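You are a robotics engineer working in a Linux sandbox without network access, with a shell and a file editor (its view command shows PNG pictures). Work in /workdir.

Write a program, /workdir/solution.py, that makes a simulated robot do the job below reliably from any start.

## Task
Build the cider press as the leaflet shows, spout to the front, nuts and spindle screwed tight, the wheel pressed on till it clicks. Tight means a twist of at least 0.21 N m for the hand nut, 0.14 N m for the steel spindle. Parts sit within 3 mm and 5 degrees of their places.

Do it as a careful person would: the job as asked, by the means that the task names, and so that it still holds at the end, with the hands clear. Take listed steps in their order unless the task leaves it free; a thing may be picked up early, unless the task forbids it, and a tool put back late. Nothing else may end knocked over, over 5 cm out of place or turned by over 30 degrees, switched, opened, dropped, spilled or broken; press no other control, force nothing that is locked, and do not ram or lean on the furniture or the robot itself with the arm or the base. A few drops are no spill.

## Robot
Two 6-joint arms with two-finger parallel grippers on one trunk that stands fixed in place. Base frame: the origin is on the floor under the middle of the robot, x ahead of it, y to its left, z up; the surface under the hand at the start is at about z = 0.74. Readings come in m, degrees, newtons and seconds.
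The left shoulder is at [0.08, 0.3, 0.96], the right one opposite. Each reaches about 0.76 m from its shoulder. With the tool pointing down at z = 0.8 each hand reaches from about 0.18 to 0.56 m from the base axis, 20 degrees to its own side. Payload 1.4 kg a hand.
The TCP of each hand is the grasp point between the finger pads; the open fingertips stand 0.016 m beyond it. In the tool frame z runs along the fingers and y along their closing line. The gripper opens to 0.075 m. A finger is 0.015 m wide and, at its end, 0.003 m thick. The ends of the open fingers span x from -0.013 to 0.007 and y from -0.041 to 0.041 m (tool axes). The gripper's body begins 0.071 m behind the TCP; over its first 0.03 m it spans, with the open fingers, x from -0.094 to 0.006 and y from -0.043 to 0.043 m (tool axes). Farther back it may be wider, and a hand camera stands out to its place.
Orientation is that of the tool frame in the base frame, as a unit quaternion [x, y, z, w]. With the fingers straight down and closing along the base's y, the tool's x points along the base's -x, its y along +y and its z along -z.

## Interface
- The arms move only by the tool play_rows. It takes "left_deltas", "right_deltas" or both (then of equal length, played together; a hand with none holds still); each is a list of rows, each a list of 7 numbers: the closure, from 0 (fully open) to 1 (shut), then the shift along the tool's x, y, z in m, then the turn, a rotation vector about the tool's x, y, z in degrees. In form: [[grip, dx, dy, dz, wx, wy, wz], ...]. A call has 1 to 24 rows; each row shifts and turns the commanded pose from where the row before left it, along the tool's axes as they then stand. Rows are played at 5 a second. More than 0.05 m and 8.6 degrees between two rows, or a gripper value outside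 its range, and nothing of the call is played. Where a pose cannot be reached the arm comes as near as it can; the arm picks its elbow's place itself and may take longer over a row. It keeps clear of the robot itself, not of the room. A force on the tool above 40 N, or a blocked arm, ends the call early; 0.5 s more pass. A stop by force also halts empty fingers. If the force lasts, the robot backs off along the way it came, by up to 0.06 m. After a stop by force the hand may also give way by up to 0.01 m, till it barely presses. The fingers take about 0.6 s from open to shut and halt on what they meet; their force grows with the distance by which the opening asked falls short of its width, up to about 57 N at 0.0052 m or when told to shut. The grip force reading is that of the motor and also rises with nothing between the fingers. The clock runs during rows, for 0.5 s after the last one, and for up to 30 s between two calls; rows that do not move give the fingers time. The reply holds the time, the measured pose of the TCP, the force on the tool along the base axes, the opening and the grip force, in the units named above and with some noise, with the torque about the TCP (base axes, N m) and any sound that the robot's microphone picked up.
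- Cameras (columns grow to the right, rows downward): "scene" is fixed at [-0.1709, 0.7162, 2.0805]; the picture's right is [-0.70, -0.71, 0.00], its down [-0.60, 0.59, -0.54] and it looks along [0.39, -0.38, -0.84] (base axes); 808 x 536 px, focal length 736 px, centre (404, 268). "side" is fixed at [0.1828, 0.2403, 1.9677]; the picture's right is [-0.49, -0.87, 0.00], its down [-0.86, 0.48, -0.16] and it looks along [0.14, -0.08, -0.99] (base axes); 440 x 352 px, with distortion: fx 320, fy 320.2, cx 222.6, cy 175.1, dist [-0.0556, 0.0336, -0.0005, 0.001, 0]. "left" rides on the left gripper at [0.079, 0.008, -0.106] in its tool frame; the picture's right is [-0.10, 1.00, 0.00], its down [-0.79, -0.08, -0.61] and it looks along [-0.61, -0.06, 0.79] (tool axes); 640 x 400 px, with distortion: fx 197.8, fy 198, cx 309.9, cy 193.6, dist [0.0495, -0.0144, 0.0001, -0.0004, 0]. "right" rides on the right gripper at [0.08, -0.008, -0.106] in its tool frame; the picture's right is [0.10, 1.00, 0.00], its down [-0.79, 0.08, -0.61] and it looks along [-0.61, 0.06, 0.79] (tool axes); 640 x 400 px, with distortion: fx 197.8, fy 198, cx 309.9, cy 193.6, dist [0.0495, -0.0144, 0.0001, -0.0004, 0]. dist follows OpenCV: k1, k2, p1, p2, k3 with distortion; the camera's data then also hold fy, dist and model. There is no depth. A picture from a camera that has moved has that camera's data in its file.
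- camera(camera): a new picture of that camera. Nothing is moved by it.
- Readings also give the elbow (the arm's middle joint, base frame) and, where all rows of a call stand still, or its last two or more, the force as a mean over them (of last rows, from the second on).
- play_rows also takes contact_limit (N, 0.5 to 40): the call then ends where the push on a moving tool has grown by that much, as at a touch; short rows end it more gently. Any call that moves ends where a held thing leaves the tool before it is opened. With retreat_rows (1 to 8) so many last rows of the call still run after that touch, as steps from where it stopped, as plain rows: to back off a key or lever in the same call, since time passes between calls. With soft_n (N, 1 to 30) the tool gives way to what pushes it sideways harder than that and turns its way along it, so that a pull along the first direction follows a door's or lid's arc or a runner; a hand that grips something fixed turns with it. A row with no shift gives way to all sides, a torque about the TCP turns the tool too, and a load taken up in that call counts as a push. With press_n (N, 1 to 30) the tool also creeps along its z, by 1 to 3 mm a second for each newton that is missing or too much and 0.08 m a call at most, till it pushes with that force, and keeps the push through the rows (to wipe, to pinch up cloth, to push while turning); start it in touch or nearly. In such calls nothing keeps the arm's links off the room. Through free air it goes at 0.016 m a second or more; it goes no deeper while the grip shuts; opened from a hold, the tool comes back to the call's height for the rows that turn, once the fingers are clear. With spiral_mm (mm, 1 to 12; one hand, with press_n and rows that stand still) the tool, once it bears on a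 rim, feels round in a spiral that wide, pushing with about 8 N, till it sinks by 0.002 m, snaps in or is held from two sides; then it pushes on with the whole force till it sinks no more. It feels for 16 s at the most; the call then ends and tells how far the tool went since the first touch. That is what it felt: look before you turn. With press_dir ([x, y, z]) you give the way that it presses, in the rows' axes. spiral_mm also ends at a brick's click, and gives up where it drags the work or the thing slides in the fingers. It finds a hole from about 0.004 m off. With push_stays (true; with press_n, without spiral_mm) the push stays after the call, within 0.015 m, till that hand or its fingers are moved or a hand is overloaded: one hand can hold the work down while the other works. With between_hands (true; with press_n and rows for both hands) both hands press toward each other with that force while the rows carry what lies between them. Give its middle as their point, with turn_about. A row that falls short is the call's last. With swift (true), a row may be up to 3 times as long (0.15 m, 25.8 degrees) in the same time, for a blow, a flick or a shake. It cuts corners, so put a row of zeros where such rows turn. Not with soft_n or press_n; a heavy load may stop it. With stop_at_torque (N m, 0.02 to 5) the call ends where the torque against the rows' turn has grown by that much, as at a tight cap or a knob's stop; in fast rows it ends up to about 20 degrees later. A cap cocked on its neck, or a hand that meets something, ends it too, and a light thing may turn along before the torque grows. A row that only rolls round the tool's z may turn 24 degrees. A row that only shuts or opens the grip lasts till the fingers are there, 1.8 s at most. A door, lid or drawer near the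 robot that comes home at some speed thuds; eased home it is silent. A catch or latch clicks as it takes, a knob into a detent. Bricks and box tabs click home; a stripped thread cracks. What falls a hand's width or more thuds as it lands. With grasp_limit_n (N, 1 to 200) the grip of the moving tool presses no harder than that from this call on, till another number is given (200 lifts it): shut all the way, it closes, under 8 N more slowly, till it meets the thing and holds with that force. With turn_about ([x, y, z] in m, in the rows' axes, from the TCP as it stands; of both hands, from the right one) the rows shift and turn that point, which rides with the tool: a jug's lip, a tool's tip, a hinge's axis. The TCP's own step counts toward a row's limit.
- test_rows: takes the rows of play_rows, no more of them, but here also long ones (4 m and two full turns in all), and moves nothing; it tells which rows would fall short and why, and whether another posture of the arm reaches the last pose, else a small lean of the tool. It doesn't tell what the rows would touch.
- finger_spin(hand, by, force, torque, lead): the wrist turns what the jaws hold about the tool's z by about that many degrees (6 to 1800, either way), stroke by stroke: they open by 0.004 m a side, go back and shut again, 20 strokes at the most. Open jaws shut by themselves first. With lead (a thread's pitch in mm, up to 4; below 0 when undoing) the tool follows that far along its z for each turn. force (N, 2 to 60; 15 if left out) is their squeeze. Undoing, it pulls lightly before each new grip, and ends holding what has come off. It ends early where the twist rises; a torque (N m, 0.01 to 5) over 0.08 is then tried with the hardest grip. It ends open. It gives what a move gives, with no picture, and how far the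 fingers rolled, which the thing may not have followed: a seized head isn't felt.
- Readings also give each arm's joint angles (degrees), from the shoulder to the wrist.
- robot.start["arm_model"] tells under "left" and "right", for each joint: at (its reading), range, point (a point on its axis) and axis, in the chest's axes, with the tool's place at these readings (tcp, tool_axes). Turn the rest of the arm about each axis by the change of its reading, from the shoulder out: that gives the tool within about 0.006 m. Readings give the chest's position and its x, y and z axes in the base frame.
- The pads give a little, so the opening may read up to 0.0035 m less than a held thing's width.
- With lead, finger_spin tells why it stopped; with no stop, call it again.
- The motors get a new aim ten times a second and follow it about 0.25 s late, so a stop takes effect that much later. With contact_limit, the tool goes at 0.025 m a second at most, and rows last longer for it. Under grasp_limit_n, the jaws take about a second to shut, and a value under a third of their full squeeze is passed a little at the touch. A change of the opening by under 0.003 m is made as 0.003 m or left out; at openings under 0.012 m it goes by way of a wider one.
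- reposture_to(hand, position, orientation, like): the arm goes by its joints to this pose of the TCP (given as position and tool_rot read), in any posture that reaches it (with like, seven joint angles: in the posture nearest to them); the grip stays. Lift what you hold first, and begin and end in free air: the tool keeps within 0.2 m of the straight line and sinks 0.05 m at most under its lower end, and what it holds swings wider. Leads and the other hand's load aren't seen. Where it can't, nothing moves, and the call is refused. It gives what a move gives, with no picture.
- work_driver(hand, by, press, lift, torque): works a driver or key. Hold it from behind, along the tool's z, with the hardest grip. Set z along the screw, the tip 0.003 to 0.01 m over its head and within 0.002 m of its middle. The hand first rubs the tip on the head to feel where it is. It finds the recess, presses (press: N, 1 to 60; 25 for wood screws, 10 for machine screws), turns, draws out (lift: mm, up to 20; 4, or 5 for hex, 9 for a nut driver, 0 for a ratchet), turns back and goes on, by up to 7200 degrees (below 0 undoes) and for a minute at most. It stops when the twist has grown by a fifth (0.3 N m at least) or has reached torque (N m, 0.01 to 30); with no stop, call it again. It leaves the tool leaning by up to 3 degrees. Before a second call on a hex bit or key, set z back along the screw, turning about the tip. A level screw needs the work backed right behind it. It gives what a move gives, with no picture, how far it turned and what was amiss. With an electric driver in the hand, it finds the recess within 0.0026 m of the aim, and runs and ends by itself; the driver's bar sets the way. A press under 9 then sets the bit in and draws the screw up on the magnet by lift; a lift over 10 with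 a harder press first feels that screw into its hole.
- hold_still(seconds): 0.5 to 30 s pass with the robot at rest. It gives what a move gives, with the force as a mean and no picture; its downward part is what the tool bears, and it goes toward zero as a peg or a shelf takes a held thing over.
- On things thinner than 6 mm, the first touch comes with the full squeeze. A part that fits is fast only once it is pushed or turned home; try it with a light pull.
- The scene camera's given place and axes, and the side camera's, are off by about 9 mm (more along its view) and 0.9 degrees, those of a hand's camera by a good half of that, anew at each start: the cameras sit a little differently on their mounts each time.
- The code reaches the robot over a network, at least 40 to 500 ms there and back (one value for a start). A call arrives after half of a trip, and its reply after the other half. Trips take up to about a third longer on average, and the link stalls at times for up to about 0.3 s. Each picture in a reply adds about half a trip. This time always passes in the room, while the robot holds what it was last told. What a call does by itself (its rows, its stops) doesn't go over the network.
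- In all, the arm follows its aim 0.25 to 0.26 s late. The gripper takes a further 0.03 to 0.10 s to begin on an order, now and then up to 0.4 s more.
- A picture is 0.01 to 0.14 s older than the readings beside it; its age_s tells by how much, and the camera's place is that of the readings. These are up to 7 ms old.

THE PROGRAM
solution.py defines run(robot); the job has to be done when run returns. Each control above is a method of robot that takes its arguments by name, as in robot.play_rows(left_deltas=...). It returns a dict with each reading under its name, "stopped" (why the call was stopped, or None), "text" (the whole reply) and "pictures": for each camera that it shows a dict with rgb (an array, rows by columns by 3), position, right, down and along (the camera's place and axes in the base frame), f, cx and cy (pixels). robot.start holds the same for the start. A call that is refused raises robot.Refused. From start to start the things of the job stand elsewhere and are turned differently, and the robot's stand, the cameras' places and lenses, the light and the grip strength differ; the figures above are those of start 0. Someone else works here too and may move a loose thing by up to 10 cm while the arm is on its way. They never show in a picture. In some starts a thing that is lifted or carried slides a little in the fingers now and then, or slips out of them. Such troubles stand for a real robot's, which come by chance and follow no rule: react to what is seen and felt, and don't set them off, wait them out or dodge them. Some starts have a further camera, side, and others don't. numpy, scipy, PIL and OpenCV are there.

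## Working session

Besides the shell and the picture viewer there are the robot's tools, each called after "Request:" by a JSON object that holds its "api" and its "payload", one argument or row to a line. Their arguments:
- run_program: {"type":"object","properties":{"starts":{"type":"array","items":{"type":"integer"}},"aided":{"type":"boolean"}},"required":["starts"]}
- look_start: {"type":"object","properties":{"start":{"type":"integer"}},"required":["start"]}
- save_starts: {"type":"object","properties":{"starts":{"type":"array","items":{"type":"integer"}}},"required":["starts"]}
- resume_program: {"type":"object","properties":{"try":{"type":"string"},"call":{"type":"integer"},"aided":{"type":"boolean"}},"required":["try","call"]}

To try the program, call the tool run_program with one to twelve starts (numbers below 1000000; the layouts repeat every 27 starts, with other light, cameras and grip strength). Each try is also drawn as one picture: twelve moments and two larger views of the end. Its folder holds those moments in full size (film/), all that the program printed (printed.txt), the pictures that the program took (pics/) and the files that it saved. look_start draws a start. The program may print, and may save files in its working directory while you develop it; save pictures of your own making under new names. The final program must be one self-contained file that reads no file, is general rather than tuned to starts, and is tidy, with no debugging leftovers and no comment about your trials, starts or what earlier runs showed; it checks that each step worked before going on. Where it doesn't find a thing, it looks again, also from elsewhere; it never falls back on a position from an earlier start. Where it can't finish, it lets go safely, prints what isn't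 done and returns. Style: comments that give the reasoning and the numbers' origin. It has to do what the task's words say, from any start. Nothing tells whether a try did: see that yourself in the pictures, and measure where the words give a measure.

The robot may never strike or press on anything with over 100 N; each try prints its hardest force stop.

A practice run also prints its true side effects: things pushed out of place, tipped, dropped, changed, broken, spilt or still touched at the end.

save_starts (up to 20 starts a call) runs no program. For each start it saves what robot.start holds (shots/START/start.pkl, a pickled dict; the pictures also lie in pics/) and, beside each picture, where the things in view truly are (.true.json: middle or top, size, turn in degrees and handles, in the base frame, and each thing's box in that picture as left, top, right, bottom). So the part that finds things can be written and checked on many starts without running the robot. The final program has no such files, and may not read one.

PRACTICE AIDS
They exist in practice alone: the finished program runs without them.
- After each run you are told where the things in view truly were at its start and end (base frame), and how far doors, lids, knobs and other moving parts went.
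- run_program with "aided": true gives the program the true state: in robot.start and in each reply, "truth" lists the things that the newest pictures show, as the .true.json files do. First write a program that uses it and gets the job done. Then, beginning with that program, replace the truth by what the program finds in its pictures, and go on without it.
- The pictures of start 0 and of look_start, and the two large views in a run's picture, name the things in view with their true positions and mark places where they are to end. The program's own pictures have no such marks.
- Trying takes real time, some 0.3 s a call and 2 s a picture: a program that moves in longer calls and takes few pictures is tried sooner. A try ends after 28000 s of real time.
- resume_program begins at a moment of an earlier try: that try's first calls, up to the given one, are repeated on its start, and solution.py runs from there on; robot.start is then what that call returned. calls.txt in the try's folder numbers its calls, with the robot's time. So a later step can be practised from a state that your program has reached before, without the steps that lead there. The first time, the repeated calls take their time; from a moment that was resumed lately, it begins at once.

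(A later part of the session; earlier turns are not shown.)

```bash
cd /workdir/dev; cat src/40_vision.py src/50_arm.py
```

```text
# --------------------------------------------------------------------------------------
# Pictures, and finding the edges of shapes in them.  A scene is a list of (shape, pose).
# --------------------------------------------------------------------------------------


class Picture:
    """A picture with its lens.  Camera axes: x to the right, y down, z along the view."""

    def __init__(self, data):
        self.rgb = np.asarray(data["rgb"], np.float32)
        self.focal = np.array([data["f"], data.get("fy", data["f"])], float)
        # The given centre counts from a pixel's corner, this program from its middle.
        self.centre = np.array([data["cx"], data["cy"]], float) - 0.5
        self.dist = np.array(data.get("dist", np.zeros(5)), float)
        self.pose = pose_of(Rotation.from_matrix(np.array([data["right"], data["down"], data["along"]]).T),
                            data["position"])

    def _bend(self, flat):
        k1, k2, p1, p2, k3 = self.dist
        x, y = flat[..., 0], flat[..., 1]
        # The polynomial holds only within the picture, whose corners lie at r2 = 3.7.
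        r2 = np.minimum(x * x + y * y, 3.8)
        gain = 1 + r2 * (k1 + r2 * (k2 + r2 * k3))
        return np.stack([x * gain + 2 * p1 * x * y + p2 * (r2 + 2 * x * x),
                         y * gain + 2 * p2 * x * y + p1 * (r2 + 2 * y * y)], -1)

    def pixels(self, points):
        """Pixels of points given in the camera's axes."""
        flat = np.clip(points[..., :2] / np.maximum(points[..., 2:], 1e-4), -20, 20)
        return self._bend(flat) * self.focal + self.centre

    def rays(self, pixels):
        bent = (np.asarray(pixels, float) - self.centre) / self.focal
        flat = bent.copy()
        for _ in range(5):
            flat += bent - self._bend(flat)
        return unit(np.concatenate([flat, np.ones_like(flat[..., :1])], -1))

    def inside(self, pixels, border=3):
        rows, columns = self.rgb.shape[:2]
        return ((pixels > border) & (pixels < np.array([columns, rows]) - 1 - border)).all(-1)

    def sample(self, pixels, layers=None):
        layers = self.rgb if layers is None else layers
        grid = pixels.reshape(len(pixels), -1, 2).astype(np.float32)
        found = cv2.remap(layers, grid, None, cv2.INTER_LINEAR, borderMode=cv2.BORDER_REPLICATE)
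        return found.reshape(pixels.shape[:-1] + layers.shape[2:])

    def grid(self, step):
        rows, columns = self.rgb.shape[:2]
        return np.stack(np.meshgrid(np.arange(step // 2, columns, step), np.arange(step // 2, rows, step)), -1)

    def uncovered(self, scene):
        """1 for the pixels that show nothing of this scene, else 0."""
        grid = self.grid(4)
        covered = first_hits(self.pose, self.rays(grid.reshape(-1, 2)), scene)[3] >= 0
        covered = cv2.dilate(covered.reshape(grid.shape[:2]).astype(np.float32), np.ones((3, 3)))
        return 1 - cv2.resize(covered, self.rgb.shape[1::-1])

    def balance(self, scene):
        """Scale the colours so that the grey table, the commonest thing at its height, is 1."""
        grid = self.grid(10).reshape(-1, 2)
        rays = self.rays(grid)
        depth, _, _, which = first_hits(self.pose, rays, scene)
        hit = apply(self.pose, rays * depth[:, None])
        colour = self.rgb[grid[:, 1], grid[:, 0]]
        plain = (np.ptp(colour, axis=1) < 0.38 * colour.max(1)) & (colour.mean(1) > 0.55 * np.percentile(colour, 85))
        table = plain & (which < 0) & (np.abs(hit[:, 0] - 0.6) < 0.22) & (np.abs(hit[:, 1] - 0.05) < 0.6)
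        self.rgb = self.rgb / np.median(colour[table if table.sum() > 25 else plain if plain.any() else ~plain], 0)


def first_hits(camera, rays, scene):
    """What rays from the camera meet in a scene on the table: distance, stuff, normal, which shape."""
    rays = rays @ camera[:3, :3].T
    depth = np.minimum((TABLE_Z - camera[2, 3]) / np.minimum(rays[:, 2], -1e-3), 5.0)
    stuff, which, normal = np.full(len(rays), GREY), np.full(len(rays), -1), np.tile(UP, (len(rays), 1))
    for index, (shape, pose) in enumerate(scene):
        ray, distance, met, face = shape.cast(apply(inverse(pose), camera[:3, 3]), rays @ pose[:3, :3])
        nearer = distance < depth[ray]
        ray = ray[nearer]
        depth[ray], stuff[ray], which[ray] = distance[nearer], met[nearer], index
        normal[ray] = face[nearer] @ pose[:3, :3].T
    return depth, stuff, normal, which


def stuff_layers(picture):
    """For each stuff how much each pixel looks like it, from 0 to 1; for steel its brightness instead."""
    red, green, blue = np.moveaxis(picture.rgb + 0.04, -1, 0)
    bright = (red + green + blue) / 3
    redness, warmth = (red - green) / red, (green - blue) / green

    def ramp(value, low, high):
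        return np.clip((value - low) / (high - low), 0, 1)

    return {RED: ramp(redness - 0.9 * warmth, 0.2, 0.42),
            WOOD: ramp(warmth, 0.14, 0.3) * ramp(redness, 0.08, 0.2) * (1 - ramp(redness - 0.9 * warmth, 0.2, 0.42)),
            BLACK: (1 - ramp(bright, 0.42, 0.62)) * (1 - ramp(redness, 0.15, 0.3)),
            STEEL: 2.5 * np.log(bright + 0.1)}


def contrast_table():
    """For each pair of stuffs a mix of red, green and blue that rises from the first to the second.

    Red and wood are told by hue, which shadows leave alone, black by brightness.  Pairs with no
    entry differ only by shading or gleam, of unknown sign.
    """
    table = np.zeros((6, 6, 3))
    for lows, high, mix in (((GREY, STEEL, BLACK), RED, (1, -1, 0)), ((WOOD,), RED, (1.1, -2.2, 0.6)),
                            ((GREY, STEEL), WOOD, (1, 0, -1)), ((BLACK,), WOOD, (1, 0, 0)),
                            ((BLACK,), GREY, (0.33, 0.33, 0.33)), ((BLACK,), STEEL, (0.33, 0.33, 0.33))):
        for low in lows:
            table[low, high], table[high, low] = mix, -np.array(mix)
    return table


CONTRAST = contrast_table()
QUARTER_TURN = np.array([[0, 1], [-1, 0]])


class Edges:
    """Points on the edges that one shape of a scene shows, and the steps of colour found across them."""

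    def __init__(self, picture, scene, index):
        self.picture = picture
        shape, pose = scene[index]
        view = inverse(picture.pose) @ pose
        ends = shape.corners[shape.edges_from(inverse(view)[:3, 3])]
        length = size(np.diff(picture.pixels(apply(view, ends)), axis=1)[:, 0])
        # Short edges of round things take turns, so that the spacing holds along a whole curve.
        spacing = np.clip(length.sum() / 500, 2, 5)
        count = np.diff(np.r_[0, np.round(np.cumsum(np.minimum(length, 500) / spacing))]).astype(int)
        edge = np.repeat(np.arange(len(ends)), count)
        part = (np.arange(len(edge)) - np.repeat(np.cumsum(count) - count, count) + 0.5) / count[edge]
        along = ends[edge, 1] - ends[edge, 0]
        points = ends[edge, 0] + part[:, None] * along
        seen = apply(view, points)
        pixels = picture.pixels(seen)
        across = unit(picture.pixels(apply(view, points + 1e-4 * unit(along))) - pixels) @ QUARTER_TURN
        keep = np.flatnonzero(picture.inside(pixels) & (seen[:, 2] > 0.02))
        # Rays just beside an edge tell whether it is hidden, and what lies on its two sides.
        rays = picture.rays(pixels[keep] + np.array([-0.8, 0.8])[:, None, None] * across[keep])
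        depth, stuff, normal, which = (found.reshape((2, len(keep)) + found.shape[1:]) for found in
                                       first_hits(picture.pose, rays.reshape(-1, 3), scene))
        distance = size(seen[keep])
        slack = 0.002 + 0.022 * distance
        apart = np.diff(rays * depth[..., None], axis=0)[0] @ picture.pose[:3, :3].T
        outline = (stuff[0] != stuff[1]) | (which[0] != which[1]) | (np.abs((apart * normal).sum(-1)).max(0) > 0.004)
        shows = (((which == index) & (np.abs(depth - distance) < slack)).any(0)
                 & (depth > distance - slack).all(0) & (stuff != HIDDEN).all(0)
                 & (outline | ((normal[0] * normal[1]).sum(1) < 0.85)))
        keep = keep[shows]
        self.pixels, self.across, self.stuff = pixels[keep], across[keep], stuff[:, shows]
        self.outward = -np.diff((which[:, shows] == index).astype(int), axis=0)[0]
        self.mix = CONTRAST[self.stuff[0], self.stuff[1]]
        # Polished steel can mirror the wood beside it, so that pair is not counted on.
        self.sure = self.mix.any(1) & ~np.isin(self.stuff, (STEEL, WOOD)).all(0)
        self.mix[~self.mix.any(1)] = 0.33
        # A pose is judged by the outline, and by its sure part alone if there is enough of that.
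        self.telling = outline[shows] & (self.sure | (self.sure.sum() < 0.4 * outline[shows].sum()))
        grade = np.stack([((picture.pixels(seen[keep] + 1e-5 * view[:3, k]) - self.pixels) * self.across).sum(1)
                          for k in range(3)], 1) / 1e-5
        # Pixels across each edge for a step of the shape in its own axes.
        self.slopes = np.c_[grade, np.radians(np.cross(points[keep], grade))]

    def search(self, reach):
        """For each half pixel across each edge: how clear a step of colour peaks there, and exactly where."""
        steps = np.arange(-2 * reach - 4, 2 * reach + 5) / 2
        lines = (self.pixels[:, None, None] + steps[:, None, None] * self.across[:, None, None]
                 + np.array([-0.7, 0.7])[:, None] * (self.across @ QUARTER_TURN)[:, None, None])
        colour = self.picture.sample(lines).mean(2)
        level = np.einsum("nsc,nc->ns", colour, self.mix)
        by_hue = (self.mix.min(1) * self.mix.max(1) < 0)[:, None]
        # A step is told by ratios, which shading leaves alone, and placed by plain levels, whose blur is
        # even on both sides.
        ratio = np.where(by_hue, 0.6 * level / (colour.mean(2) + 0.15), np.sign(level) * np.log(np.abs(level) + 0.15))
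        rise, sharp = (ratio[:, 4:] - ratio[:, :-4])[:, 1:-1], level[:, 2:] - level[:, :-2]
        score = np.where(self.sure[:, None], rise, np.abs(rise))
        peak = (score[:, 1:-1] >= score[:, :-2]) & (score[:, 1:-1] >= score[:, 2:])
        clear = peak * np.maximum(score[:, 1:-1], 0) ** 2 / (score[:, 1:-1] ** 2 + 0.09 ** 2)
        windows = np.lib.stride_tricks.sliding_window_view(sharp[:, 1:-1], 5, 1)
        mass = np.maximum(windows * np.sign(rise[:, 1:-1, None]), 1e-6) ** 3
        # Blur and gamma make the darker or more coloured stuff look 0.3 pixels smaller than it is.
        bias = 0.3 * self.sure * np.sign(self.stuff[0] - self.stuff[1])
        return clear, steps[4:-4] + mass @ (np.arange(-2, 3) / 2) / mass.sum(2) + bias[:, None]


def rough_step(moves, clear, worth, rng):
    """The step that lays most edges on steps of colour at once; nearest steps alone mislead at thin walls.

    A step is given in units of what is allowed, and `moves` tells how each unit moves each edge point.
    """
    rows = np.arange(len(clear))

    def scores(tries, blur):
        field = cv2.GaussianBlur(clear, (25, 1), blur) * blur * 2.5
        field = np.pad(np.minimum(field, cv2.dilate(clear, np.ones((1, 9)))), ((0, 0), (1, 1)))
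        columns = np.clip(np.rint(2 * tries @ moves.T + field.shape[1] // 2), 0, field.shape[1] - 1)
        return field[rows, columns.astype(int)] @ worth

    best = rng.normal(size=(40, 6))
    for blur in (4, 3, 2.5, 2, 1.6):
        tries = np.vstack([np.zeros(6), best, rng.multivariate_normal(best.mean(0), 1.6 * np.cov(best.T), 300)])
        best = tries[np.argsort(0.005 * worth.sum() * (tries ** 2).sum(1) - scores(tries, blur))[:25]]
    # A direction that only a few points tell of (a spout's turn, a stave's swing) is lost in that search.
    best = best[:5].mean(0)
    for k in (5, 4, 3, 2, 1, 0, 1, 2, 3):
        tries = np.tile(best, (142, 1))
        tries[1:, k] = np.linspace(-3.5, 3.5, 141)
        best = tries[np.argmax(scores(tries, 1.6) - 0.25 * tries[:, k] ** 2)]
    return best


class Match:
    """A shape of a scene matched to a picture, by a step in its own axes with the covariance `allowed`.

    `firm` and `pull` are the normal equations of that step; `share` is the part of its `points`
    outline points that the picture bears out.
    """

    def __init__(self, picture, scene, index, allowed, rng):
        self.points, self.share, self.step = 0, 0.0, np.zeros(6)
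        shape, pose = scene[index]
        for first in (True, False):
            start = self.step
            edges = Edges(picture, scene[:index] + [(shape, pose @ from_step(start))] + scene[index + 1:], index)
            if edges.telling.sum() < 8:
                self.points = 0
                return
            # Six independent directions of the step, from the least to the most visible.
            worth, root = np.where(edges.sure, 1, 0.4), np.linalg.cholesky(allowed)
            root = root @ np.linalg.eigh((edges.slopes @ root).T * worth @ edges.slopes @ root)[1]
            moves = edges.slopes @ root
            clear, places = edges.search(int(np.clip(3 * first * size(moves).max(), 4, 30)))
            if first:
                self.step = root @ rough_step(moves, clear, worth, rng)
            rows = np.arange(len(clear))
            for blur in (1.3, 1.0, 0.8, 0.7):
                misses = places - (edges.slopes @ (self.step - start))[:, None]
                nearest = (clear * np.exp(-0.5 * (misses / blur) ** 2)).argmax(1)
                misses, strength = misses[rows, nearest], clear[rows, nearest]
                weights = 2 * worth * strength / (1 + (misses / blur) ** 2) ** 2
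                # The whole outline may look a quarter of a pixel too wide, which must not pass for nearness.
                swell = weights * edges.outward
                weighted = edges.slopes.T * weights - np.outer(swell @ edges.slopes, swell) / (swell @ edges.outward + 16)
                self.firm = weighted @ edges.slopes
                self.pull = weighted @ misses + self.firm @ self.step
                self.step = allowed @ np.linalg.solve(np.eye(6) + self.firm @ allowed, self.pull)
            found = (strength > 0.22) & (np.abs(misses) < 1.1)
            self.points, self.share = edges.telling.sum(), found[edges.telling].mean()
            if np.abs(edges.slopes @ self.step).max() < 2:
                break
        # Nothing is learned of a direction whose own points are hardly borne out: a third would be by chance.
        self.support = (worth * found) @ moves ** 2 / (worth @ moves ** 2 + 1e-9)
        vague = root * np.clip(0.5 - self.support, 0, None) * 20
        eased = np.linalg.inv(np.eye(6) + self.firm @ vague @ vague.T)
        self.firm, self.pull = eased @ self.firm, eased @ self.pull
# --------------------------------------------------------------------------------------
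# An arm: where it truly is, and how to get it somewhere in spite of its soft, sticky joints.
# --------------------------------------------------------------------------------------

# Each joint pulls like a spring toward its command, in N m a degree (measured against a fixed rod).
STIFFNESS = np.radians([80.0, 80, 80, 10, 10, 10])
# A reading leads its link by up to so many degrees, on the side of the motor's torque (readings against the
# motion seen in pictures).  It shows only in the first joint, which bears no weight.
PLAY = np.array([0.14, 0, 0, 0, 0, 0])
# By how many degrees a command has to lead each joint (measured in free moves), and how much that may differ:
# a sag, its growth for each N m of weight, the friction against the way of the move, and its growth.  The
# last two are a further sag and friction that hold only near the present posture.
USUAL_DRAG = np.pad([(0, 0, 0.6, 0), (0, -0.02, 0.35, 0.12), (0.1, -0.02, 0.38, 0.11),
                     (0, -0.08, 0.62, 0.35), (0, 0, 0.9, 0.4), (0, 0, 0.94, 0.4)], ((0, 0), (0, 2)))
DRAG_SPREAD = np.array([(0.08, 0, 0.15, 0, 0.08, 0.07), (0.2, 0.03, 0.15, 0.025, 0.17, 0.12), (0.2, 0.04, 0.15, 0.03, 0.17, 0.1)]
                       + [(0.15, 0.15, 0.2, 0.15, 0.17, 0.1)] * 3)

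# What the readings do not know, each with six numbers, and how large it is to be expected: the joints'
# zeros, their bending in degrees a N m, the place of the shoulder, the camera's seat on the hand, a small
# rest that wanders with the posture, and what each joint's last move has left of its play.
ZEROS, BENDING, STAND, MOUNT, WANDER, LOOSE = (slice(k, k + 6) for k in range(0, 36, 6))
USUAL_ERRORS = np.r_[np.zeros(6), 0.06, 0.03, 0.03, 0.15, 0.15, 0.1, np.zeros(24)]
ERROR_SPREAD = np.r_[np.full(6, 2.0), 0.001, 0.05, 0.05, 0.2, 0.2, 0.15, 0.009, 0.009, 0.009, 0.7, 0.7, 0.01,
                     0.0032, 0.0032, 0.0065, 0.6, 0.6, 0.6, 0.0006, 0.0006, 0.0006, 0.14, 0.14, 0.14,
                     0.07, 0.03, 0.03, 0.08, 0.1, 0.08]


class Trouble(Exception):
    """A step did not go as planned; the text says what was seen."""


class Arm:
    def __init__(self, robot, hand):
        self.robot, self.hand = robot, hand
        self.errors = USUAL_ERRORS.copy()
        self.drag, self.drag_cov = USUAL_DRAG.copy(), DRAG_SPREAD[:, :, None] ** 2 * np.eye(6)
        self.held, self.grip, self.opening = None, None, WIDEST
        self.command = np.zeros(6)
        # Till the table has been looked over, the hand stays above the rods, the tallest things on it.
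        self.floor = TABLE_Z + ROD_TOP * MM
        self.note(robot.start)
        self.mount = inverse(self.read) @ Picture(robot.start["pictures"][hand]).pose
        self.command = self.joints = joints_for(hand, self.read)

    # ---- Where the arm is.

    def note(self, reply):
        self.read = pose_of(Rotation.from_quat(reply[self.hand + "_tool_rot"]), reply[self.hand + "_position"])
        motors = joints_for(self.hand, self.read)
        self.joints = motors - PLAY * np.tanh((self.command - motors) / 0.12)
        self.width, self.reply = reply[self.hand + "_width"], reply

    def load(self, links):
        """Joint torques that carry the held part."""
        if self.held is None:
            return 0.0
        middle = (links[-1] @ self.held.pose @ (*self.held.kind.shape.middle, 1))[..., :3]
        return joint_torques(links, middle, 9.81 * self.held.kind.mass * UP)

    def _bent(self, joints, errors):
        links = frames(self.hand, joints)
        return errors[..., ZEROS] + errors[..., LOOSE] + errors[..., BENDING] * (own_weight(links) - self.load(links))

    def _stand(self, errors):
        return shoulder(self.hand) @ from_step(errors[..., STAND]) @ inverse(shoulder(self.hand))

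    def links(self, joints=None, errors=None):
        """True poses of the links and, last, of the tool."""
        joints, errors = self.joints if joints is None else joints, self.errors if errors is None else errors
        stand = self._stand(errors)
        links = [stand @ link for link in frames(self.hand, joints + self._bent(joints, errors))]
        return links[:-1] + [links[-1] @ from_step(errors[..., WANDER])]

    def tool(self, joints=None, errors=None):
        return self.links(joints, errors)[-1]

    def camera(self, joints=None, errors=None):
        errors = self.errors if errors is None else errors
        return self.tool(joints, errors) @ self.mount @ from_step(errors[..., MOUNT])

    def joints_to(self, tool):
        """Readings at which the tool truly has this pose."""
        true = joints_for(self.hand, inverse(self._stand(self.errors)) @ tool @ inverse(from_step(self.errors[WANDER])))
        return true - self._bent(true - self.errors[ZEROS], self.errors)

    def outline(self, joints=None, width=None):
        """The arm as a scene, to keep clear of and to hide what lies behind it."""
        links = self.links(joints)
        blobs = [part for middle, radius in zip(balls_at(links) / MM, BALLS[:, 4])
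                 for part in rod(radius, -radius, radius, HIDDEN, shift(*middle), sides=6)]
        return [(hand_shape(round((width or self.width) / MM)), links[-1]), (Shape(blobs), np.eye(4))]

    # ---- Moving.

    def pin(self, pose=None):
        """Make the command known.  Rows only add to it, and it is changed unreported where they fall short."""
        pose = frames(self.hand, self.command)[-1] if pose is None else pose
        try:
            reply = self.robot.reposture_to(hand=self.hand, position=pose[:3, 3].tolist(),
                                            orientation=Rotation.from_matrix(pose[:3, :3]).as_quat().tolist(),
                                            like=list(self.reply[self.hand + "_joint angles"]))
        except self.robot.Refused:
            return
        self.command = joints_for(self.hand, pose)
        self.note(reply)

    def play(self, commands, openings=None, **options):
        """Send joint commands as rows, split where they would pass the limits of a row."""
        rows = []
        for command, opening in zip(commands, openings or itertools.repeat(self.opening)):
            command = np.clip(command, np.maximum(LOW, [-180, -180, STRAIGHT + 3, -180, -180, -180]), HIGH)
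            for count in itertools.count(1):
                poses = frames(self.hand, np.linspace(self.command, command, count + 1))[-1]
                steps = to_step(inverse(poses[:-1]) @ poses[1:])
                if size(steps[:, :3]).max() < 0.049 and size(steps[:, 3:]).max() < 8.5:
                    break
            rows += [[1 - opening / WIDEST, *step] for step in steps.tolist()]
            self.command, self.opening = command, opening
        for chunk in np.array_split(rows, -(-len(rows) // 24)):
            reply = self.robot.play_rows(**{self.hand + "_deltas": chunk.tolist()}, **options)
            self.note(reply)
            if reply["stopped"]:
                self.pin(self.read)
                raise Trouble(f"the {self.hand} arm was stopped: {reply['stopped']}")

    def _drag_terms(self, joints, way):
        links = frames(self.hand, joints)
        weight = own_weight(links) - self.load(links)
        return np.stack(np.broadcast_arrays(1.0, weight, way, way * np.abs(weight), 1.0, way), -1)

    def aim(self, joints, way=0, press=0.0):
        """Command that moves each joint the given way to these angles, or with way 0 holds it there.

        To press down with some newtons each joint is wound up by its own share; else the wrist would just give way.
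        """
        links = frames(self.hand, joints)
        pad = (links[-1] @ (0, 0, PAD, 1))[..., :3]
        wound = self.load(links) + joint_torques(links, pad, -np.asarray(press)[..., None, None] * UP)
        return joints + (self._drag_terms(joints, way) * self.drag).sum(-1) + wound / STIFFNESS

    def _leave_posture(self, degrees):
        kept = np.r_[np.ones(4), np.full(2, np.exp(-degrees / 40 - 0.03))]
        self.drag = self.drag * kept
        self.drag_cov = self.drag_cov * np.outer(kept, kept) + DRAG_SPREAD[:, :, None] ** 2 * np.diag(1 - kept ** 2)

    def _learn(self, way, short):
        """Correct the drag of the joints that went some way and fell short by this much; a Kalman step for each."""
        terms = self._drag_terms(self.joints, way) * np.abs(way)[:, None]
        tie = np.einsum("jab,jb->ja", self.drag_cov, terms)
        # With the elbow nearly straight the robot does not follow its rows joint by joint.
        scatter = 0.22 * (1 + (24 / (self.joints[2] - STRAIGHT)) ** 4)
        gain = tie / ((tie * terms).sum(1, keepdims=True) + scatter ** 2)
        self.drag = self.drag + gain * np.clip(short, -0.6, 0.6)[:, None]
        self.drag_cov = self.drag_cov - gain[:, :, None] * tie[:, None]

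    def _rows_through(self, stops, pace):
        """Joint angles for each row on the way through these postures, easing in and out."""
        stops = np.vstack([self.joints, stops])
        tools = frames(self.hand, stops)[-1]
        turns = np.abs(np.diff(stops, axis=0))
        length = np.maximum.reduce([size(np.diff(tools[:, :3, 3], axis=0)) / 0.04, turns[:, :3].max(1) / 5.5,
                                    size(to_step(inverse(tools[:-1]) @ tools[1:])[:, 3:]) / 7, turns.max(1) / 8])
        reached = np.r_[0, np.cumsum(length / pace + 1e-6)]
        count = int(reached[-1] + 1 + min(reached[-1], 1.5))
        speed = np.minimum(np.minimum(np.arange(count) + 1.5, count - np.arange(count)), 2.5)
        return np.stack([np.interp(np.cumsum(speed) / speed.sum() * reached[-1], reached, joint) for joint in stops.T], 1)

    def follow(self, stops, pace=1.0, free=True, opening=None, urge=0.0, press=0.0):
        """Go through these postures and rest at the last.  In free air, learn from what is missing there."""
        path, start = self._rows_through(stops, pace), self.joints
        change = np.diff(np.vstack([start, path]), axis=0)
        ways = np.sign(change) * (np.abs(change) > 0.004)
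        self._leave_posture(np.abs(change).sum())
        commands = self.aim(path, ways, press) + urge * ways
        self.opening = self.opening if opening is None else opening
        self.play([*commands, commands[-1], commands[-1], self.aim(path[-1], 0, press)])
        if free:
            # How far each joint went since it last turned round.
            run = np.abs(change * np.cumprod(ways[::-1] == ways[-1], 0)[::-1]).sum(0)
            went = (run > 1) | ((self.joints - start) * ways[-1] > 0.12) & (len(stops) == 1)
            self._learn(ways[-1] * went, path[-1] + urge * ways[-1] - self.joints)

    def line(self, tool, start=None):
        """Postures on a straight way of the tool to this pose."""
        start = self.tool() if start is None else start
        step = to_step(inverse(start) @ tool)
        count = 1 + int(size(step[:3]) / 0.012 + size(step[3:]) / 6)
        return self.joints_to(start @ from_step(step * np.linspace(0, 1, count + 1)[1:, None]))

    def slopes(self, point, joints=None):
        """How a degree of each joint shifts a point of the tool."""
        links = self.links(joints)
        axes, places = joint_axes(links)
        return np.radians(np.cross(axes, apply(links[-1], point) - places)).T

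    def raised(self, tool, point, height):
        """The tool's pose once the shoulder alone has lifted a point of it by this height."""
        joints = self.joints_to(tool)
        return self.tool(joints + height / self.slopes(point, joints)[2, 1] * (np.arange(6) == 1))

    def toward(self, tool, point, within, slack):
        """The posture that brings a point of the tool near enough to where this pose has it.

        Any joint that moves stops up to a quarter of a degree off, so as few as can be are moved.  The
        wrist stays where it is when it is near, and the large joints make up for it.  The shoulder stays
        if it would change the height by less than `slack`.
        """
        goal = self.joints_to(tool)
        slopes = self.slopes(point, goal)
        change = np.where(np.abs(goal - self.joints) < [0, 0, 0, 0.7, 0.6, 0.5], self.joints - goal, 0)
        change[:3] = -np.linalg.solve(slopes[:, :3], slopes @ change)
        wanted = goal + change - self.joints
        # What a turn of the elbow does across the shoulder's arc; along it the shoulder makes up for it.
        along = slopes[:, 1] @ slopes[:, 2] / size(slopes[:, 1]) ** 2
        if abs(wanted[2]) * size(slopes[:, 2] - along * slopes[:, 1]) < within:
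            wanted[1:3] = wanted[1] + along * wanted[2], 0
        wanted[:2] *= np.abs(wanted[:2]) * size(slopes.T[:2]) > (within, slack)
        return self.joints + wanted

    def settle(self, tool, within, point=(0, 0, 0), slack=None, tries=6, free=True):
        """Correct till a point of the tool is near enough.  Returns whether the arm had to move."""
        urge = np.zeros(6)
        for done in range(tries):
            start = self.joints
            goal = self.toward(tool, point, within * (1 + 0.1 * done), (slack or within) * (1 + 0.1 * done))
            if (goal == start).all():
                return done > 0
            self.follow([goal], free=free, urge=urge)
            # It takes more to break a joint loose than to keep it going.
            urge = (urge + 0.15) * (np.abs(self.joints - start) < np.minimum(0.4 * np.abs(goal - start), 0.12))
        return True

    def push(self, forces, shake=0.0, joints=None):
        """Press down by these forces, one for each row, and come to rest at the last.

        `shake` is the share of their friction by which the joints are rocked, so that they yield to what guides the part.
        """
        joints = self.joints if joints is None else joints
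        ways = shake * (-1.0) ** np.arange(len(forces))[:, None]
        ways[-1] = 0
        self.play(self.aim(np.tile(joints, (len(forces), 1)), ways, forces))

    def set_fingers(self, opening, **options):
        """Open or shut at rest.  The last row gives the fingers time to arrive."""
        self.play([self.aim(self.joints)] * 3, [self.opening, opening, opening], **options)
```

```bash
cd /workdir/dev; cat src/60_world.py src/65_search.py src/70_routes.py
```

```text
# --------------------------------------------------------------------------------------
# What is believed about arms and things: one Kalman filter, fed with the edges in pictures.
# --------------------------------------------------------------------------------------

# How far a thing's pose may be off, as a step along and about upright axes through its middle.
SEEN_FROM_AFAR = (0.005, 0.005, 0.0001, 0.05, 0.05, 5)
ROLLING = (0.005, 0.005, 0.003, 8, 8, 8)
NUDGED = (0.002, 0.002, 0, 0, 0, 1.5)
SET_DOWN = (0.002, 0.002, 0.0001, 0.05, 0.05, 3)
SEATED = (0.0006, 0.0006, 0.0004, 0.5, 0.5, 0.8)
# The same in the tool's axes: the pads set the closing line, the rest can slide and swing.
GRIPPED = np.array([0.001, 0.0003, 0.001, 0.6, 2.5, 0.6])
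# What a single picture gets wrong about any shape, however many edge points it has.
FIT_ERROR = np.diag(np.array([0.00015, 0.00015, 0.00015, 0.08, 0.08, 0.08]) ** 2)


class Thing:
    """A thing with its pose, which is given in the tool's axes while an arm holds it."""

    def __init__(self, kind, slot):
        self.kind, self.slot, self.pose, self.holder = kind, slot, None, None
        self.seated = False
        # How many points of its outline the last picture should show, and the share that it did show.
        self.points, self.match = 0, 0.0
        # The share that bears its pose out.  Steel on the grey table shows the fewest edges.
        self.least = 0.35 if kind.shape.stuff[0] == STEEL else 0.45

    def place(self):
        return self.pose if self.holder is None else self.holder.tool() @ self.pose

    def middle(self):
        return apply(self.place(), self.kind.shape.middle)

    def confirmed(self):
        return self.points > 0 and self.match > self.least


class Shot:
    """A hand camera's picture with the robot as it stood."""

    def __init__(self, arm, other):
        self.arm, self.joints, self.width = arm, arm.joints, round(arm.width / MM)
        self.picture = Picture(arm.robot.camera(camera=arm.hand)["pictures"][arm.hand])
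        self.other = other.outline()

    def aim(self):
        """Bring the picture's pose up to date with the calibration.  Returns the robot as a scene."""
        self.picture.pose = self.arm.camera(self.joints)
        return [(hand_shape(self.width), self.arm.tool(self.joints))] + self.other


class World:
    def __init__(self, arms):
        self.arms, self.things, self.rng = arms, [], np.random.default_rng(0)
        self.slots = dict(zip(arms, np.arange(2 * len(ERROR_SPREAD)).reshape(2, -1)))
        self.cov = np.diag(np.tile(ERROR_SPREAD, 2) ** 2)
        self.last_joints = {arm: arm.joints for arm in arms}

    def other(self, arm):
        return self.arms[1 - self.arms.index(arm)]

    def all_of(self, kind):
        return [thing for thing in self.things if thing.kind is kind]

    def scene(self, without=()):
        return [(thing.kind.shape, thing.place()) for thing in self.things if thing not in without]

    def add(self, kind, pose, spread, on=None):
        self.things.append(Thing(kind, np.arange(6) + len(self.cov)))
        self.cov = np.pad(self.cov, (0, 6))
        self.put(self.things[-1], pose, spread, on=on)
        return self.things[-1]

    def put(self, thing, pose, spread, holder=None, on=None):
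        """Start afresh with a thing's pose: lying, held by an arm, or sitting on another thing."""
        if thing.holder is not None:
            thing.holder.held = None
        if holder is not None:
            holder.held = thing
        thing.pose, thing.holder = pose, holder
        carry, source = (np.zeros((6, 6)), thing) if on is None else (carry_step(inverse(pose) @ on.pose), on)
        self.cov[thing.slot] = carry @ self.cov[source.slot]
        self.cov[:, thing.slot] = self.cov[:, source.slot] @ carry.T
        self.loosen(thing, spread)

    def loosen(self, thing, spread):
        """Allow for a thing having moved: a held one about the TCP, a lying one about its middle."""
        about = np.eye(4) if thing.holder is not None else shift(*thing.middle())
        carry = carry_step(inverse(thing.pose) @ about) * spread
        self.cov[np.ix_(thing.slot, thing.slot)] += carry @ carry.T

    def anchor(self, thing):
        """From now on measure all places from this fixed thing, since a common error of all does no harm."""
        tie = self.cov[:, thing.slot]
        self.cov -= tie @ np.linalg.solve(tie[thing.slot] + np.diag(np.repeat([1e-9, 1e-4], 3)), tie.T)

    def _forget(self, arm, errors, kept):
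        slot = self.slots[arm][errors]
        arm.errors[errors] *= kept
        self.cov[slot] *= np.reshape(kept, (-1, 1))
        self.cov[:, slot] *= kept
        self.cov[slot, slot] += (1 - kept ** 2) * ERROR_SPREAD[errors] ** 2

    def _wander(self, arm, joints):
        """The unexplained rest of an arm's error is forgotten over about 15 degrees of travel, its play sooner."""
        turns = np.abs(joints - self.last_joints[arm])
        kept = np.exp(-(size(turns) + 0.3) / 15)
        self._forget(arm, WANDER, kept)
        self._forget(arm, LOOSE, 0.9 * kept * np.exp(-turns / 1.5))
        self.last_joints[arm] = joints

    def _drift(self, arm, place, joints):
        """How each error of an arm moves its tool or camera, as steps in the base frame."""
        nudges = np.vstack([0 * ERROR_SPREAD, np.diag(ERROR_SPREAD * 0.01)])
        poses = place(np.tile(joints, (len(nudges), 1)), arm.errors + nudges)
        drift = np.zeros((6, len(self.cov)))
        drift[:, self.slots[arm]] = to_step(poses[1:] @ inverse(poses[0])).T / (ERROR_SPREAD * 0.01)
        return drift

    def _ties(self, shot):
        """For each thing, and last for the fingers: how the filter's numbers move it against the camera."""
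        camera = self._drift(shot.arm, shot.arm.camera, shot.joints)
        tools = {arm: self._drift(arm, arm.tool, shot.joints if arm is shot.arm else arm.joints) for arm in self.arms}
        ties = []
        for thing in self.things:
            ties.append(carry_step(inverse(thing.place())) @ (tools.get(thing.holder, 0) - camera))
            ties[-1][:, thing.slot] += np.eye(6)
        return ties + [carry_step(inverse(shot.arm.tool(shot.joints))) @ (tools[shot.arm] - camera)]

    def _change(self, change):
        for arm in self.arms:
            arm.errors = arm.errors + change[self.slots[arm]]
        for thing in self.things:
            thing.pose = thing.pose @ from_step(change[thing.slot])

    def steer(self, shot, base):
        """Match the base's plate by its colour while an arm is still too far off for edges.

        Poses are drawn from what the filter allows, then again and again from round the best of them.
        Returns whether wood was found within the plate's outline and none beside it.
        """
        picture, robot = shot.picture, shot.aim()
        picture.balance(robot)
        wood = (2 * stuff_layers(picture)[WOOD] - 1) * picture.uncovered(robot)
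        view, points, signs = inverse(picture.pose) @ base.pose, [], []
        for inward in (-25, -12, -4, 4, 12, 40):
            corners = oblong(inward - PLATE[0], PLATE[0] - inward, inward - PLATE[1], PLATE[1] - inward) * MM
            for one, other in zip(corners, np.roll(corners, 1, 0)):
                # A side that faces the camera ends at the table, the others at the plate's top.
                height = PLATE_TOP * MM * ((inverse(view)[:2, 3] - one) @ (one + other) < 0)
                points += [(*point, height) for point in np.linspace(one, other, 8, endpoint=False)]
                signs += [np.sign(inward)] * 8
        tie = self._ties(shot)[self.things.index(base)]
        allowed = tie @ self.cov @ tie.T
        best = self.rng.multivariate_normal(np.zeros(6), allowed, 100)
        for _ in range(12):
            steps = self.rng.multivariate_normal(best.mean(0), 1.7 * np.cov(best.T), 1000)
            pixels = picture.pixels(apply(view @ from_step(steps), points))
            shown = picture.sample(pixels, wood) * picture.inside(pixels) * signs
            score = shown.mean(1) - 0.004 * (steps @ np.linalg.inv(allowed) * steps).sum(1)
            best = steps[np.argsort(-score)[:80]]
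        if score.max() < 0.55:
            return False
        rough = 2 * np.cov(best.T) + np.diag(np.array([0.001, 0.001, 0.001, 0.3, 0.3, 0.3]) ** 2)
        self._change(self.cov @ tie.T @ np.linalg.solve(allowed + rough, best.mean(0)))
        return True

    def _match(self, shot, index, tie, wider=1):
        allowed = wider ** 2 * (1.5 * tie @ self.cov @ tie.T + 4 * FIT_ERROR)
        return Match(shot.picture, self.scene() + shot.aim(), index, allowed, self.rng)

    def _correct(self, tie, match, error):
        eased = np.linalg.inv(np.eye(6) + match.firm @ error)
        gain = self.cov @ tie.T @ np.linalg.inv(np.eye(6) + eased @ match.firm @ tie @ self.cov @ tie.T) @ eased
        self._change(gain @ match.pull)
        self.cov -= gain @ match.firm @ tie @ self.cov
        self.cov = (self.cov + self.cov.T) / 2

    def absorb(self, shot):
        """Correct arms and things by a picture, the plainest first.  What it does not bear out is left as it is."""
        arm, other = shot.arm, self.other(shot.arm)
        self._wander(arm, shot.joints)
        self._wander(other, other.joints)
        shot.picture.balance(self.scene() + shot.aim())
        ties = self._ties(shot)
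        fingers = self._match(shot, len(self.things), ties[-1])
        if fingers.share > 0.6:
            self._correct(ties[-1], fingers, 9 * FIT_ERROR)
        sizes = [thing.kind.shape.radius / size(thing.middle() - shot.picture.pose[:3, 3]) for thing in self.things]
        for index in sorted(range(len(sizes)), key=lambda k: -sizes[k] * self.things[k].least ** 6):
            thing = self.things[index]
            if sizes[index] < 0.05:
                thing.points = 0
                continue
            match = self._match(shot, index, ties[index])
            if match.points > 30 and match.share < 0.8 and (thing.kind is BASE or thing.holder is arm):
                # The base cannot move, so the arm has; a held part may have slid in the fingers.
                again = self._match(shot, index, ties[index], 3)
                if again.share > max(match.share + 0.15, 0.7):
                    match = again
                    if thing.kind is BASE:
                        self.cov[self.slots[arm][-12:], self.slots[arm][-12:]] += 4 * ERROR_SPREAD[-12:] ** 2
                    else:
                        self.loosen(thing, 2 * GRIPPED)
            thing.points, thing.match = match.points, match.share
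            if thing.confirmed():
                self._correct(ties[index], match, FIT_ERROR)
        shot.aim()

    def look(self, arm):
        shot = Shot(arm, self.other(arm))
        self.absorb(shot)
        return shot
# --------------------------------------------------------------------------------------
# Finding things anywhere on the table, from pictures laid out as if seen from above.
# --------------------------------------------------------------------------------------

CELL = 0.003
# A chart reaches this far beyond where things are sought: half the beam and its surroundings.
RIM = 0.165


def pattern(shape, rest):
    """Points to know a lying shape by: on its upper edges (with their directions), within it, and beside it."""
    corners = apply(rest, shape.corners)
    x, y = np.meshgrid(*(np.arange(corners[:, k].min() - 0.012, corners[:, k].max() + 0.012, 0.0015) for k in (0, 1)),
                       indexing="ij")
    above = shift(z=TABLE_Z + 4)
    rays = unit(np.stack([x, y, np.full(x.shape, -4.0)], -1).reshape(-1, 3))
    depth = first_hits(above, rays, [(shape, moved(rest, TABLE_Z * UP))])[0]
    height = np.maximum(4 + depth * rays[:, 2], 0).reshape(x.shape).astype(np.float32)
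    top = cv2.dilate(height, np.ones((3, 3)))
    slope = [cv2.GaussianBlur(part, (0, 0), 1) for part in np.gradient(height)]
    brink = (top - height > 0.0035) & (np.hypot(*slope) > 0.0005)
    beside = (cv2.dilate(height, np.ones((13, 13))) > 0.002) & (cv2.dilate(height, np.ones((7, 7))) < 0.002)
    rng = np.random.default_rng(0)

    def some(mask, count, *columns):
        return rng.permutation(np.stack([column[mask] for column in columns], 1))[:count]

    within = rng.permutation(apply(rest, shape.cloud))[:20]
    return (some(brink, 130, x, y, top, np.degrees(np.arctan2(slope[1], slope[0]))),
            np.vstack([some(cv2.erode(height, np.ones((3, 3))) > 0.002, 40, x, y, height), within]),
            some(beside, 50, x, y, np.minimum(cv2.dilate(height, np.ones((13, 13))), 0.03) / 2))


class Chart:
    """A stretch of table as several pictures show it, at any height.  Known things are left blank."""

    def __init__(self, shots, known, middle, half):
        self.x, self.y = (np.arange(middle[k] - half[k] - RIM, middle[k] + half[k] + RIM, CELL) for k in (0, 1))
        self.sources, self.levels = [], {}
        for shot in shots:
            layers = {HIDDEN: shot.picture.uncovered(known + shot.aim()), **stuff_layers(shot.picture)}
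            self.sources.append((shot.picture, layers))

    def level(self, stuff, height):
        """At this height: how much each cell looks like the stuff, and the edges there as a doubled angle."""
        height = round(height / 0.005) * 0.005 if height < 0.035 else round(height / 0.015) * 0.015
        if (stuff, height) not in self.levels:
            sums, total = 0, 0.15
            x, y = np.meshgrid(self.x[::4], self.y[::4], indexing="ij")
            for picture, layers in self.sources:
                seen = apply(inverse(picture.pose), np.stack([x, y, np.full(x.shape, TABLE_Z + height)], -1))
                coarse = np.dstack([picture.pixels(seen), (0.3 / size(seen)) ** 3 * (seen[..., 2] > 0.05)])
                fine = cv2.warpAffine(coarse.astype(np.float32), np.eye(2, 3) * 4, (len(self.y), len(self.x)))
                weight = fine[..., 2] * picture.inside(fine[..., :2]) * picture.sample(fine[..., :2], layers[HIDDEN])
                look = picture.sample(fine[..., :2], layers[stuff])
                along_x, along_y = (cv2.Sobel(look, -1, k, 1 - k) / 4 for k in (0, 1))
                square = along_x ** 2 + along_y ** 2
                edges = np.stack([along_x ** 2 - along_y ** 2, 2 * along_x * along_y]) / (square + 0.08)
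                sums = sums + weight * np.vstack([[square / (square + 0.15) if stuff == STEEL else look], edges])
                total = total + weight
            self.levels[stuff, height] = sums / total
        return self.levels[stuff, height]

    def scores(self, shape, rest, yaws):
        """For each yaw, how well a shape that lies in this way matches with its origin at each cell."""
        brink, within, beside = pattern(shape, rest)
        rim = int(RIM / CELL)
        for yaw in yaws:
            score = 0
            for points, share in ((brink, None), (within, 1), (beside, -1)):
                for point, (i, j) in zip(points, np.round(apply(turn_z(yaw), points[:, :3])[:, :2] / CELL).astype(int)):
                    layers = self.level(shape.stuff[0], point[2])[:, rim + i:i - rim, rim + j:j - rim]
                    if share is None:
                        angle = np.radians(2 * (point[3] + yaw))
                        score += layers[1] * float(np.cos(angle) / len(points))
                        score += layers[2] * float(np.sin(angle) / len(points))
                    else:
                        score += layers[0] * (share / len(points))
            yield score

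    def best(self, kind, taken=()):
        """Score and pose of the best match for a kind of thing, off the places that others take up."""
        rim = int(RIM / CELL)
        cells = np.stack(np.meshgrid(self.x[rim:-rim], self.y[rim:-rim], TABLE_Z, indexing="ij"), -1)[:, :, 0]
        barred = np.zeros(cells.shape[:2], np.float32)
        for shape, pose in taken:
            barred += (np.abs(apply(inverse(pose), cells) - shape.middle) < 0.7 * shape.half)[..., :2].all(-1) \
                * (size(cells - apply(pose, shape.middle)) < shape.radius + 0.03)
        sought, best = BOWL if kind is PAN else kind, (-np.inf,)
        for rest in kind.rests:
            period = 360 / sought.turns if rest[2, 2] > 0.99 else 360
            # From one yaw to the next the thing's far end moves by about three cells.
            count = 1 if period <= 360 / ROUND else int(np.ceil(period * kind.shape.radius / 0.5))
            yaws = np.arange(count) * period / count
            for yaw, score in zip(yaws, self.scores(sought.shape, rest, yaws)):
                cell = np.unravel_index((score - barred).argmax(), score.shape)
                best = max(best, ((score - barred)[cell], yaw, cell, rest), key=lambda match: match[0])
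        score, yaw, cell, rest = best
        if kind is PAN:
            # The spout is too small a part of the pan to be matched with the rest.
            yaws = np.arange(0, 360, 3)
            yaw = yaws[np.argmax([spout[cell] for spout in self.scores(SPOUT, rest, yaws)])]
        return score, moved(turn_z(yaw) @ rest, cells[cell])
# --------------------------------------------------------------------------------------
# Keeping clear: of the table, the things, the other arm and the robot's own stand.
# --------------------------------------------------------------------------------------

STAND_FRONT = 0.13


def clearance(arm, joints, opening, scene, extra=0.0, carried=None):
    """For each posture the least free room, as a share of the room wanted there; under 0 is a collision.

    The room wanted grows from 1.5 mm at the fingertips, which the camera watches, to 9 mm at the rest of
    the arm, and is at least `extra`.  `carried` is a shape with its pose in the tool's axes.
    """
    fingers = finger_points(round(opening / MM))
    cloud = np.zeros((0, 3)) if carried is None else apply(carried[1], carried[0].cloud)
    radii = np.r_[BALLS[:, 4] * MM, fingers[:, 3], np.zeros(len(cloud))]
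    wanted = np.r_[np.full(len(BALLS), 9 * MM), 1.5 * MM + 1.2 * fingers[:, 3], np.full(len(cloud), 2 * MM)]
    on_hand = np.r_[BALLS[:, 0] == 6, np.ones(len(radii) - len(BALLS), bool)]
    shares = []
    for chunk in np.array_split(np.arange(len(joints)), 1 + len(joints) // 120):
        links = arm.links(joints[chunk])
        points = np.concatenate([balls_at(links), apply(links[-1], np.vstack([fingers[:, :3], cloud]))], 1)
        room = np.maximum(wanted, np.broadcast_to(extra, len(joints))[chunk, None])
        gaps = np.where(on_hand, np.minimum(points[..., 2] - arm.floor, points[..., 0] - STAND_FRONT), 1)
        for upper in np.flatnonzero(BALLS[:, 0] == 1):
            gaps = np.minimum(gaps, np.where(on_hand, size(points - points[:, [upper]]) - radii[upper], 1))
        flat, within = points.reshape(-1, 3), (radii + 2.5 * room).ravel()
        for shape, pose in scene:
            close = np.flatnonzero(((flat - apply(pose, shape.middle)) ** 2).sum(1) < (shape.radius + within) ** 2)
            if len(close):
                found = shape.distances(apply(inverse(pose), flat[close]), within[close])
                gaps.ravel()[close] = np.minimum(gaps.ravel()[close], found)
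        shares.append(np.minimum((gaps - radii) / room, 2.5).min(1))
    return np.concatenate(shares)


def leaning(place, heading, tilt, roll=0.0):
    """A tool that leans from straight down toward a heading; with roll 0 its camera is underneath."""
    return moved(turn_z(heading) @ turn_y(180 - tilt) @ turn_z(roll), place)


def heading_to(hand, place):
    return np.degrees(np.arctan2(*(place - shoulder(hand)[:3, 3])[..., 1::-1].T))


def travel(one, other):
    """Rough measure of the way between two postures, in tens of degrees of a large joint."""
    return size((one - other) * [1, 1, 1, 0.5, 0.5, 0.35]) / 10


def route(arm, goal, scene, opening, spare, rng):
    """Postures that lead to the goal with some room to spare, less only near the two ends.  None if there are none."""
    carried = None if arm.held is None else (arm.held.kind.shape, arm.held.pose)
    ends = np.array([arm.joints, goal])
    tools = arm.tool(ends)
    least = np.minimum(clearance(arm, ends, opening, scene, carried=carried) - 0.1, 0.9)

    def is_free(one, other):
        joints = np.linspace(one, other, 4 + int(7 * travel(one, other)))
        steps = to_step((inverse(tools)[:, None] @ arm.tool(joints)).reshape(-1, 4, 4))
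        away = (size(steps[:, :3]) + 0.002 * size(steps[:, 3:])).reshape(2, -1)
        needed = np.minimum(least[:, None] + 15 * np.maximum(away - 0.02, 0), 0.9).min(0)
        extra = spare * np.minimum(away.min(0) / 0.06, 1)
        return all((clearance(arm, joints[k::3], opening, scene, extra[k::3], carried) > needed[k::3]).all()
                   for k in range(3))

    stops = []
    for tool in tools:
        inward = -unit((tool[:3, 3] - shoulder(arm.hand)[:3, 3]) * [1, 1, 0])
        for way in (inward, -tool[:3, 2], np.array([-1.0, 0, 0])):
            stops += [moved(tool, up * UP + back * way) for up, back in
                      ((0.05, 0), (0.13, 0), (0.02, 0.07), (0.07, 0.06), (0.16, 0.08), (0.04, 0.16), (0.22, 0.15))
                      if back or way is inward]
        stops += [moved(tool, 0.035 * turn_z(heading)[:3, 0] + 0.008 * UP) for heading in range(0, 360, 45)]
    blend = ends[0] + rng.random((30, 1)) * (ends[1] - ends[0])
    raised = blend + rng.normal([0, -22, 8, 0, 0, 0], [8, 14, 18, 18, 12, 12], (30, 6))
    nodes = np.vstack([arm.joints_to(np.array(stops)), raised])
    nodes = nodes[np.isfinite(strain(nodes))]
    nodes = np.vstack([ends, nodes[clearance(arm, nodes, opening, scene, spare / 2, carried) > 0.9]])
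    # Shortest way first; a leg is checked only when it is about to be used.
    queue, before = [(0.0, 0.0, 0, 0)], {}
    for _ in range(1500):
        if not queue:
            break
        _, cost, node, last = heapq.heappop(queue)
        if node in before or (node and not is_free(nodes[last], nodes[node])):
            continue
        before[node] = last
        if node == 1:
            path = [1]
            while before[path[-1]]:
                path.append(before[path[-1]])
            return nodes[path[::-1]]
        for k in set(range(len(nodes))) - set(before):
            further = cost + travel(nodes[node], nodes[k]) + 0.5
            heapq.heappush(queue, (further + 2 * travel(nodes[k], goal), further, k, node))
    return None


def viewpoint(arm, target, distance, scene, rng, unlike=(), extra=0.025):
    """A free posture from which the camera sees the target unhidden, unlike the given postures if it can be."""
    count = 500
    # The fingers hide the lower half of the picture; its free part lies round this ray in the tool's axes.
    rays = unit(np.c_[np.full(count, -0.2), rng.uniform(-0.35, 0.35, count), np.ones(count)])
    ahead = arm.mount[:3, 3] + rays * distance * rng.uniform(0.85, 1.2, (count, 1))
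    tools = leaning(target, heading_to(arm.hand, target) + rng.uniform(-70, 70, count), rng.uniform(-15, 65, count),
                    rng.uniform(-95, 95, count)) @ shift(*-ahead.T)
    joints = arm.joints_to(tools)
    cost = strain(joints) + 0.1 * travel(joints, arm.joints) + 0.02 * lean_of(tools @ turn_x(180))
    for seen in unlike:
        cost = cost + 4 * np.exp(-travel(joints, seen) / 3)
    best = np.argsort(cost)[:min(np.isfinite(cost).sum(), 120)]
    if len(best):
        carried = None if arm.held is None else (arm.held.kind.shape, arm.held.pose)
        for k in best[clearance(arm, joints[best], arm.opening, scene, extra, carried) > 1]:
            eye = arm.camera(joints[k])[:3, 3]
            sight = target - eye
            if first_hits(shift(*eye), unit(sight)[None], scene)[0][0] > size(sight) - 0.03:
                return joints[k]
    return None
```

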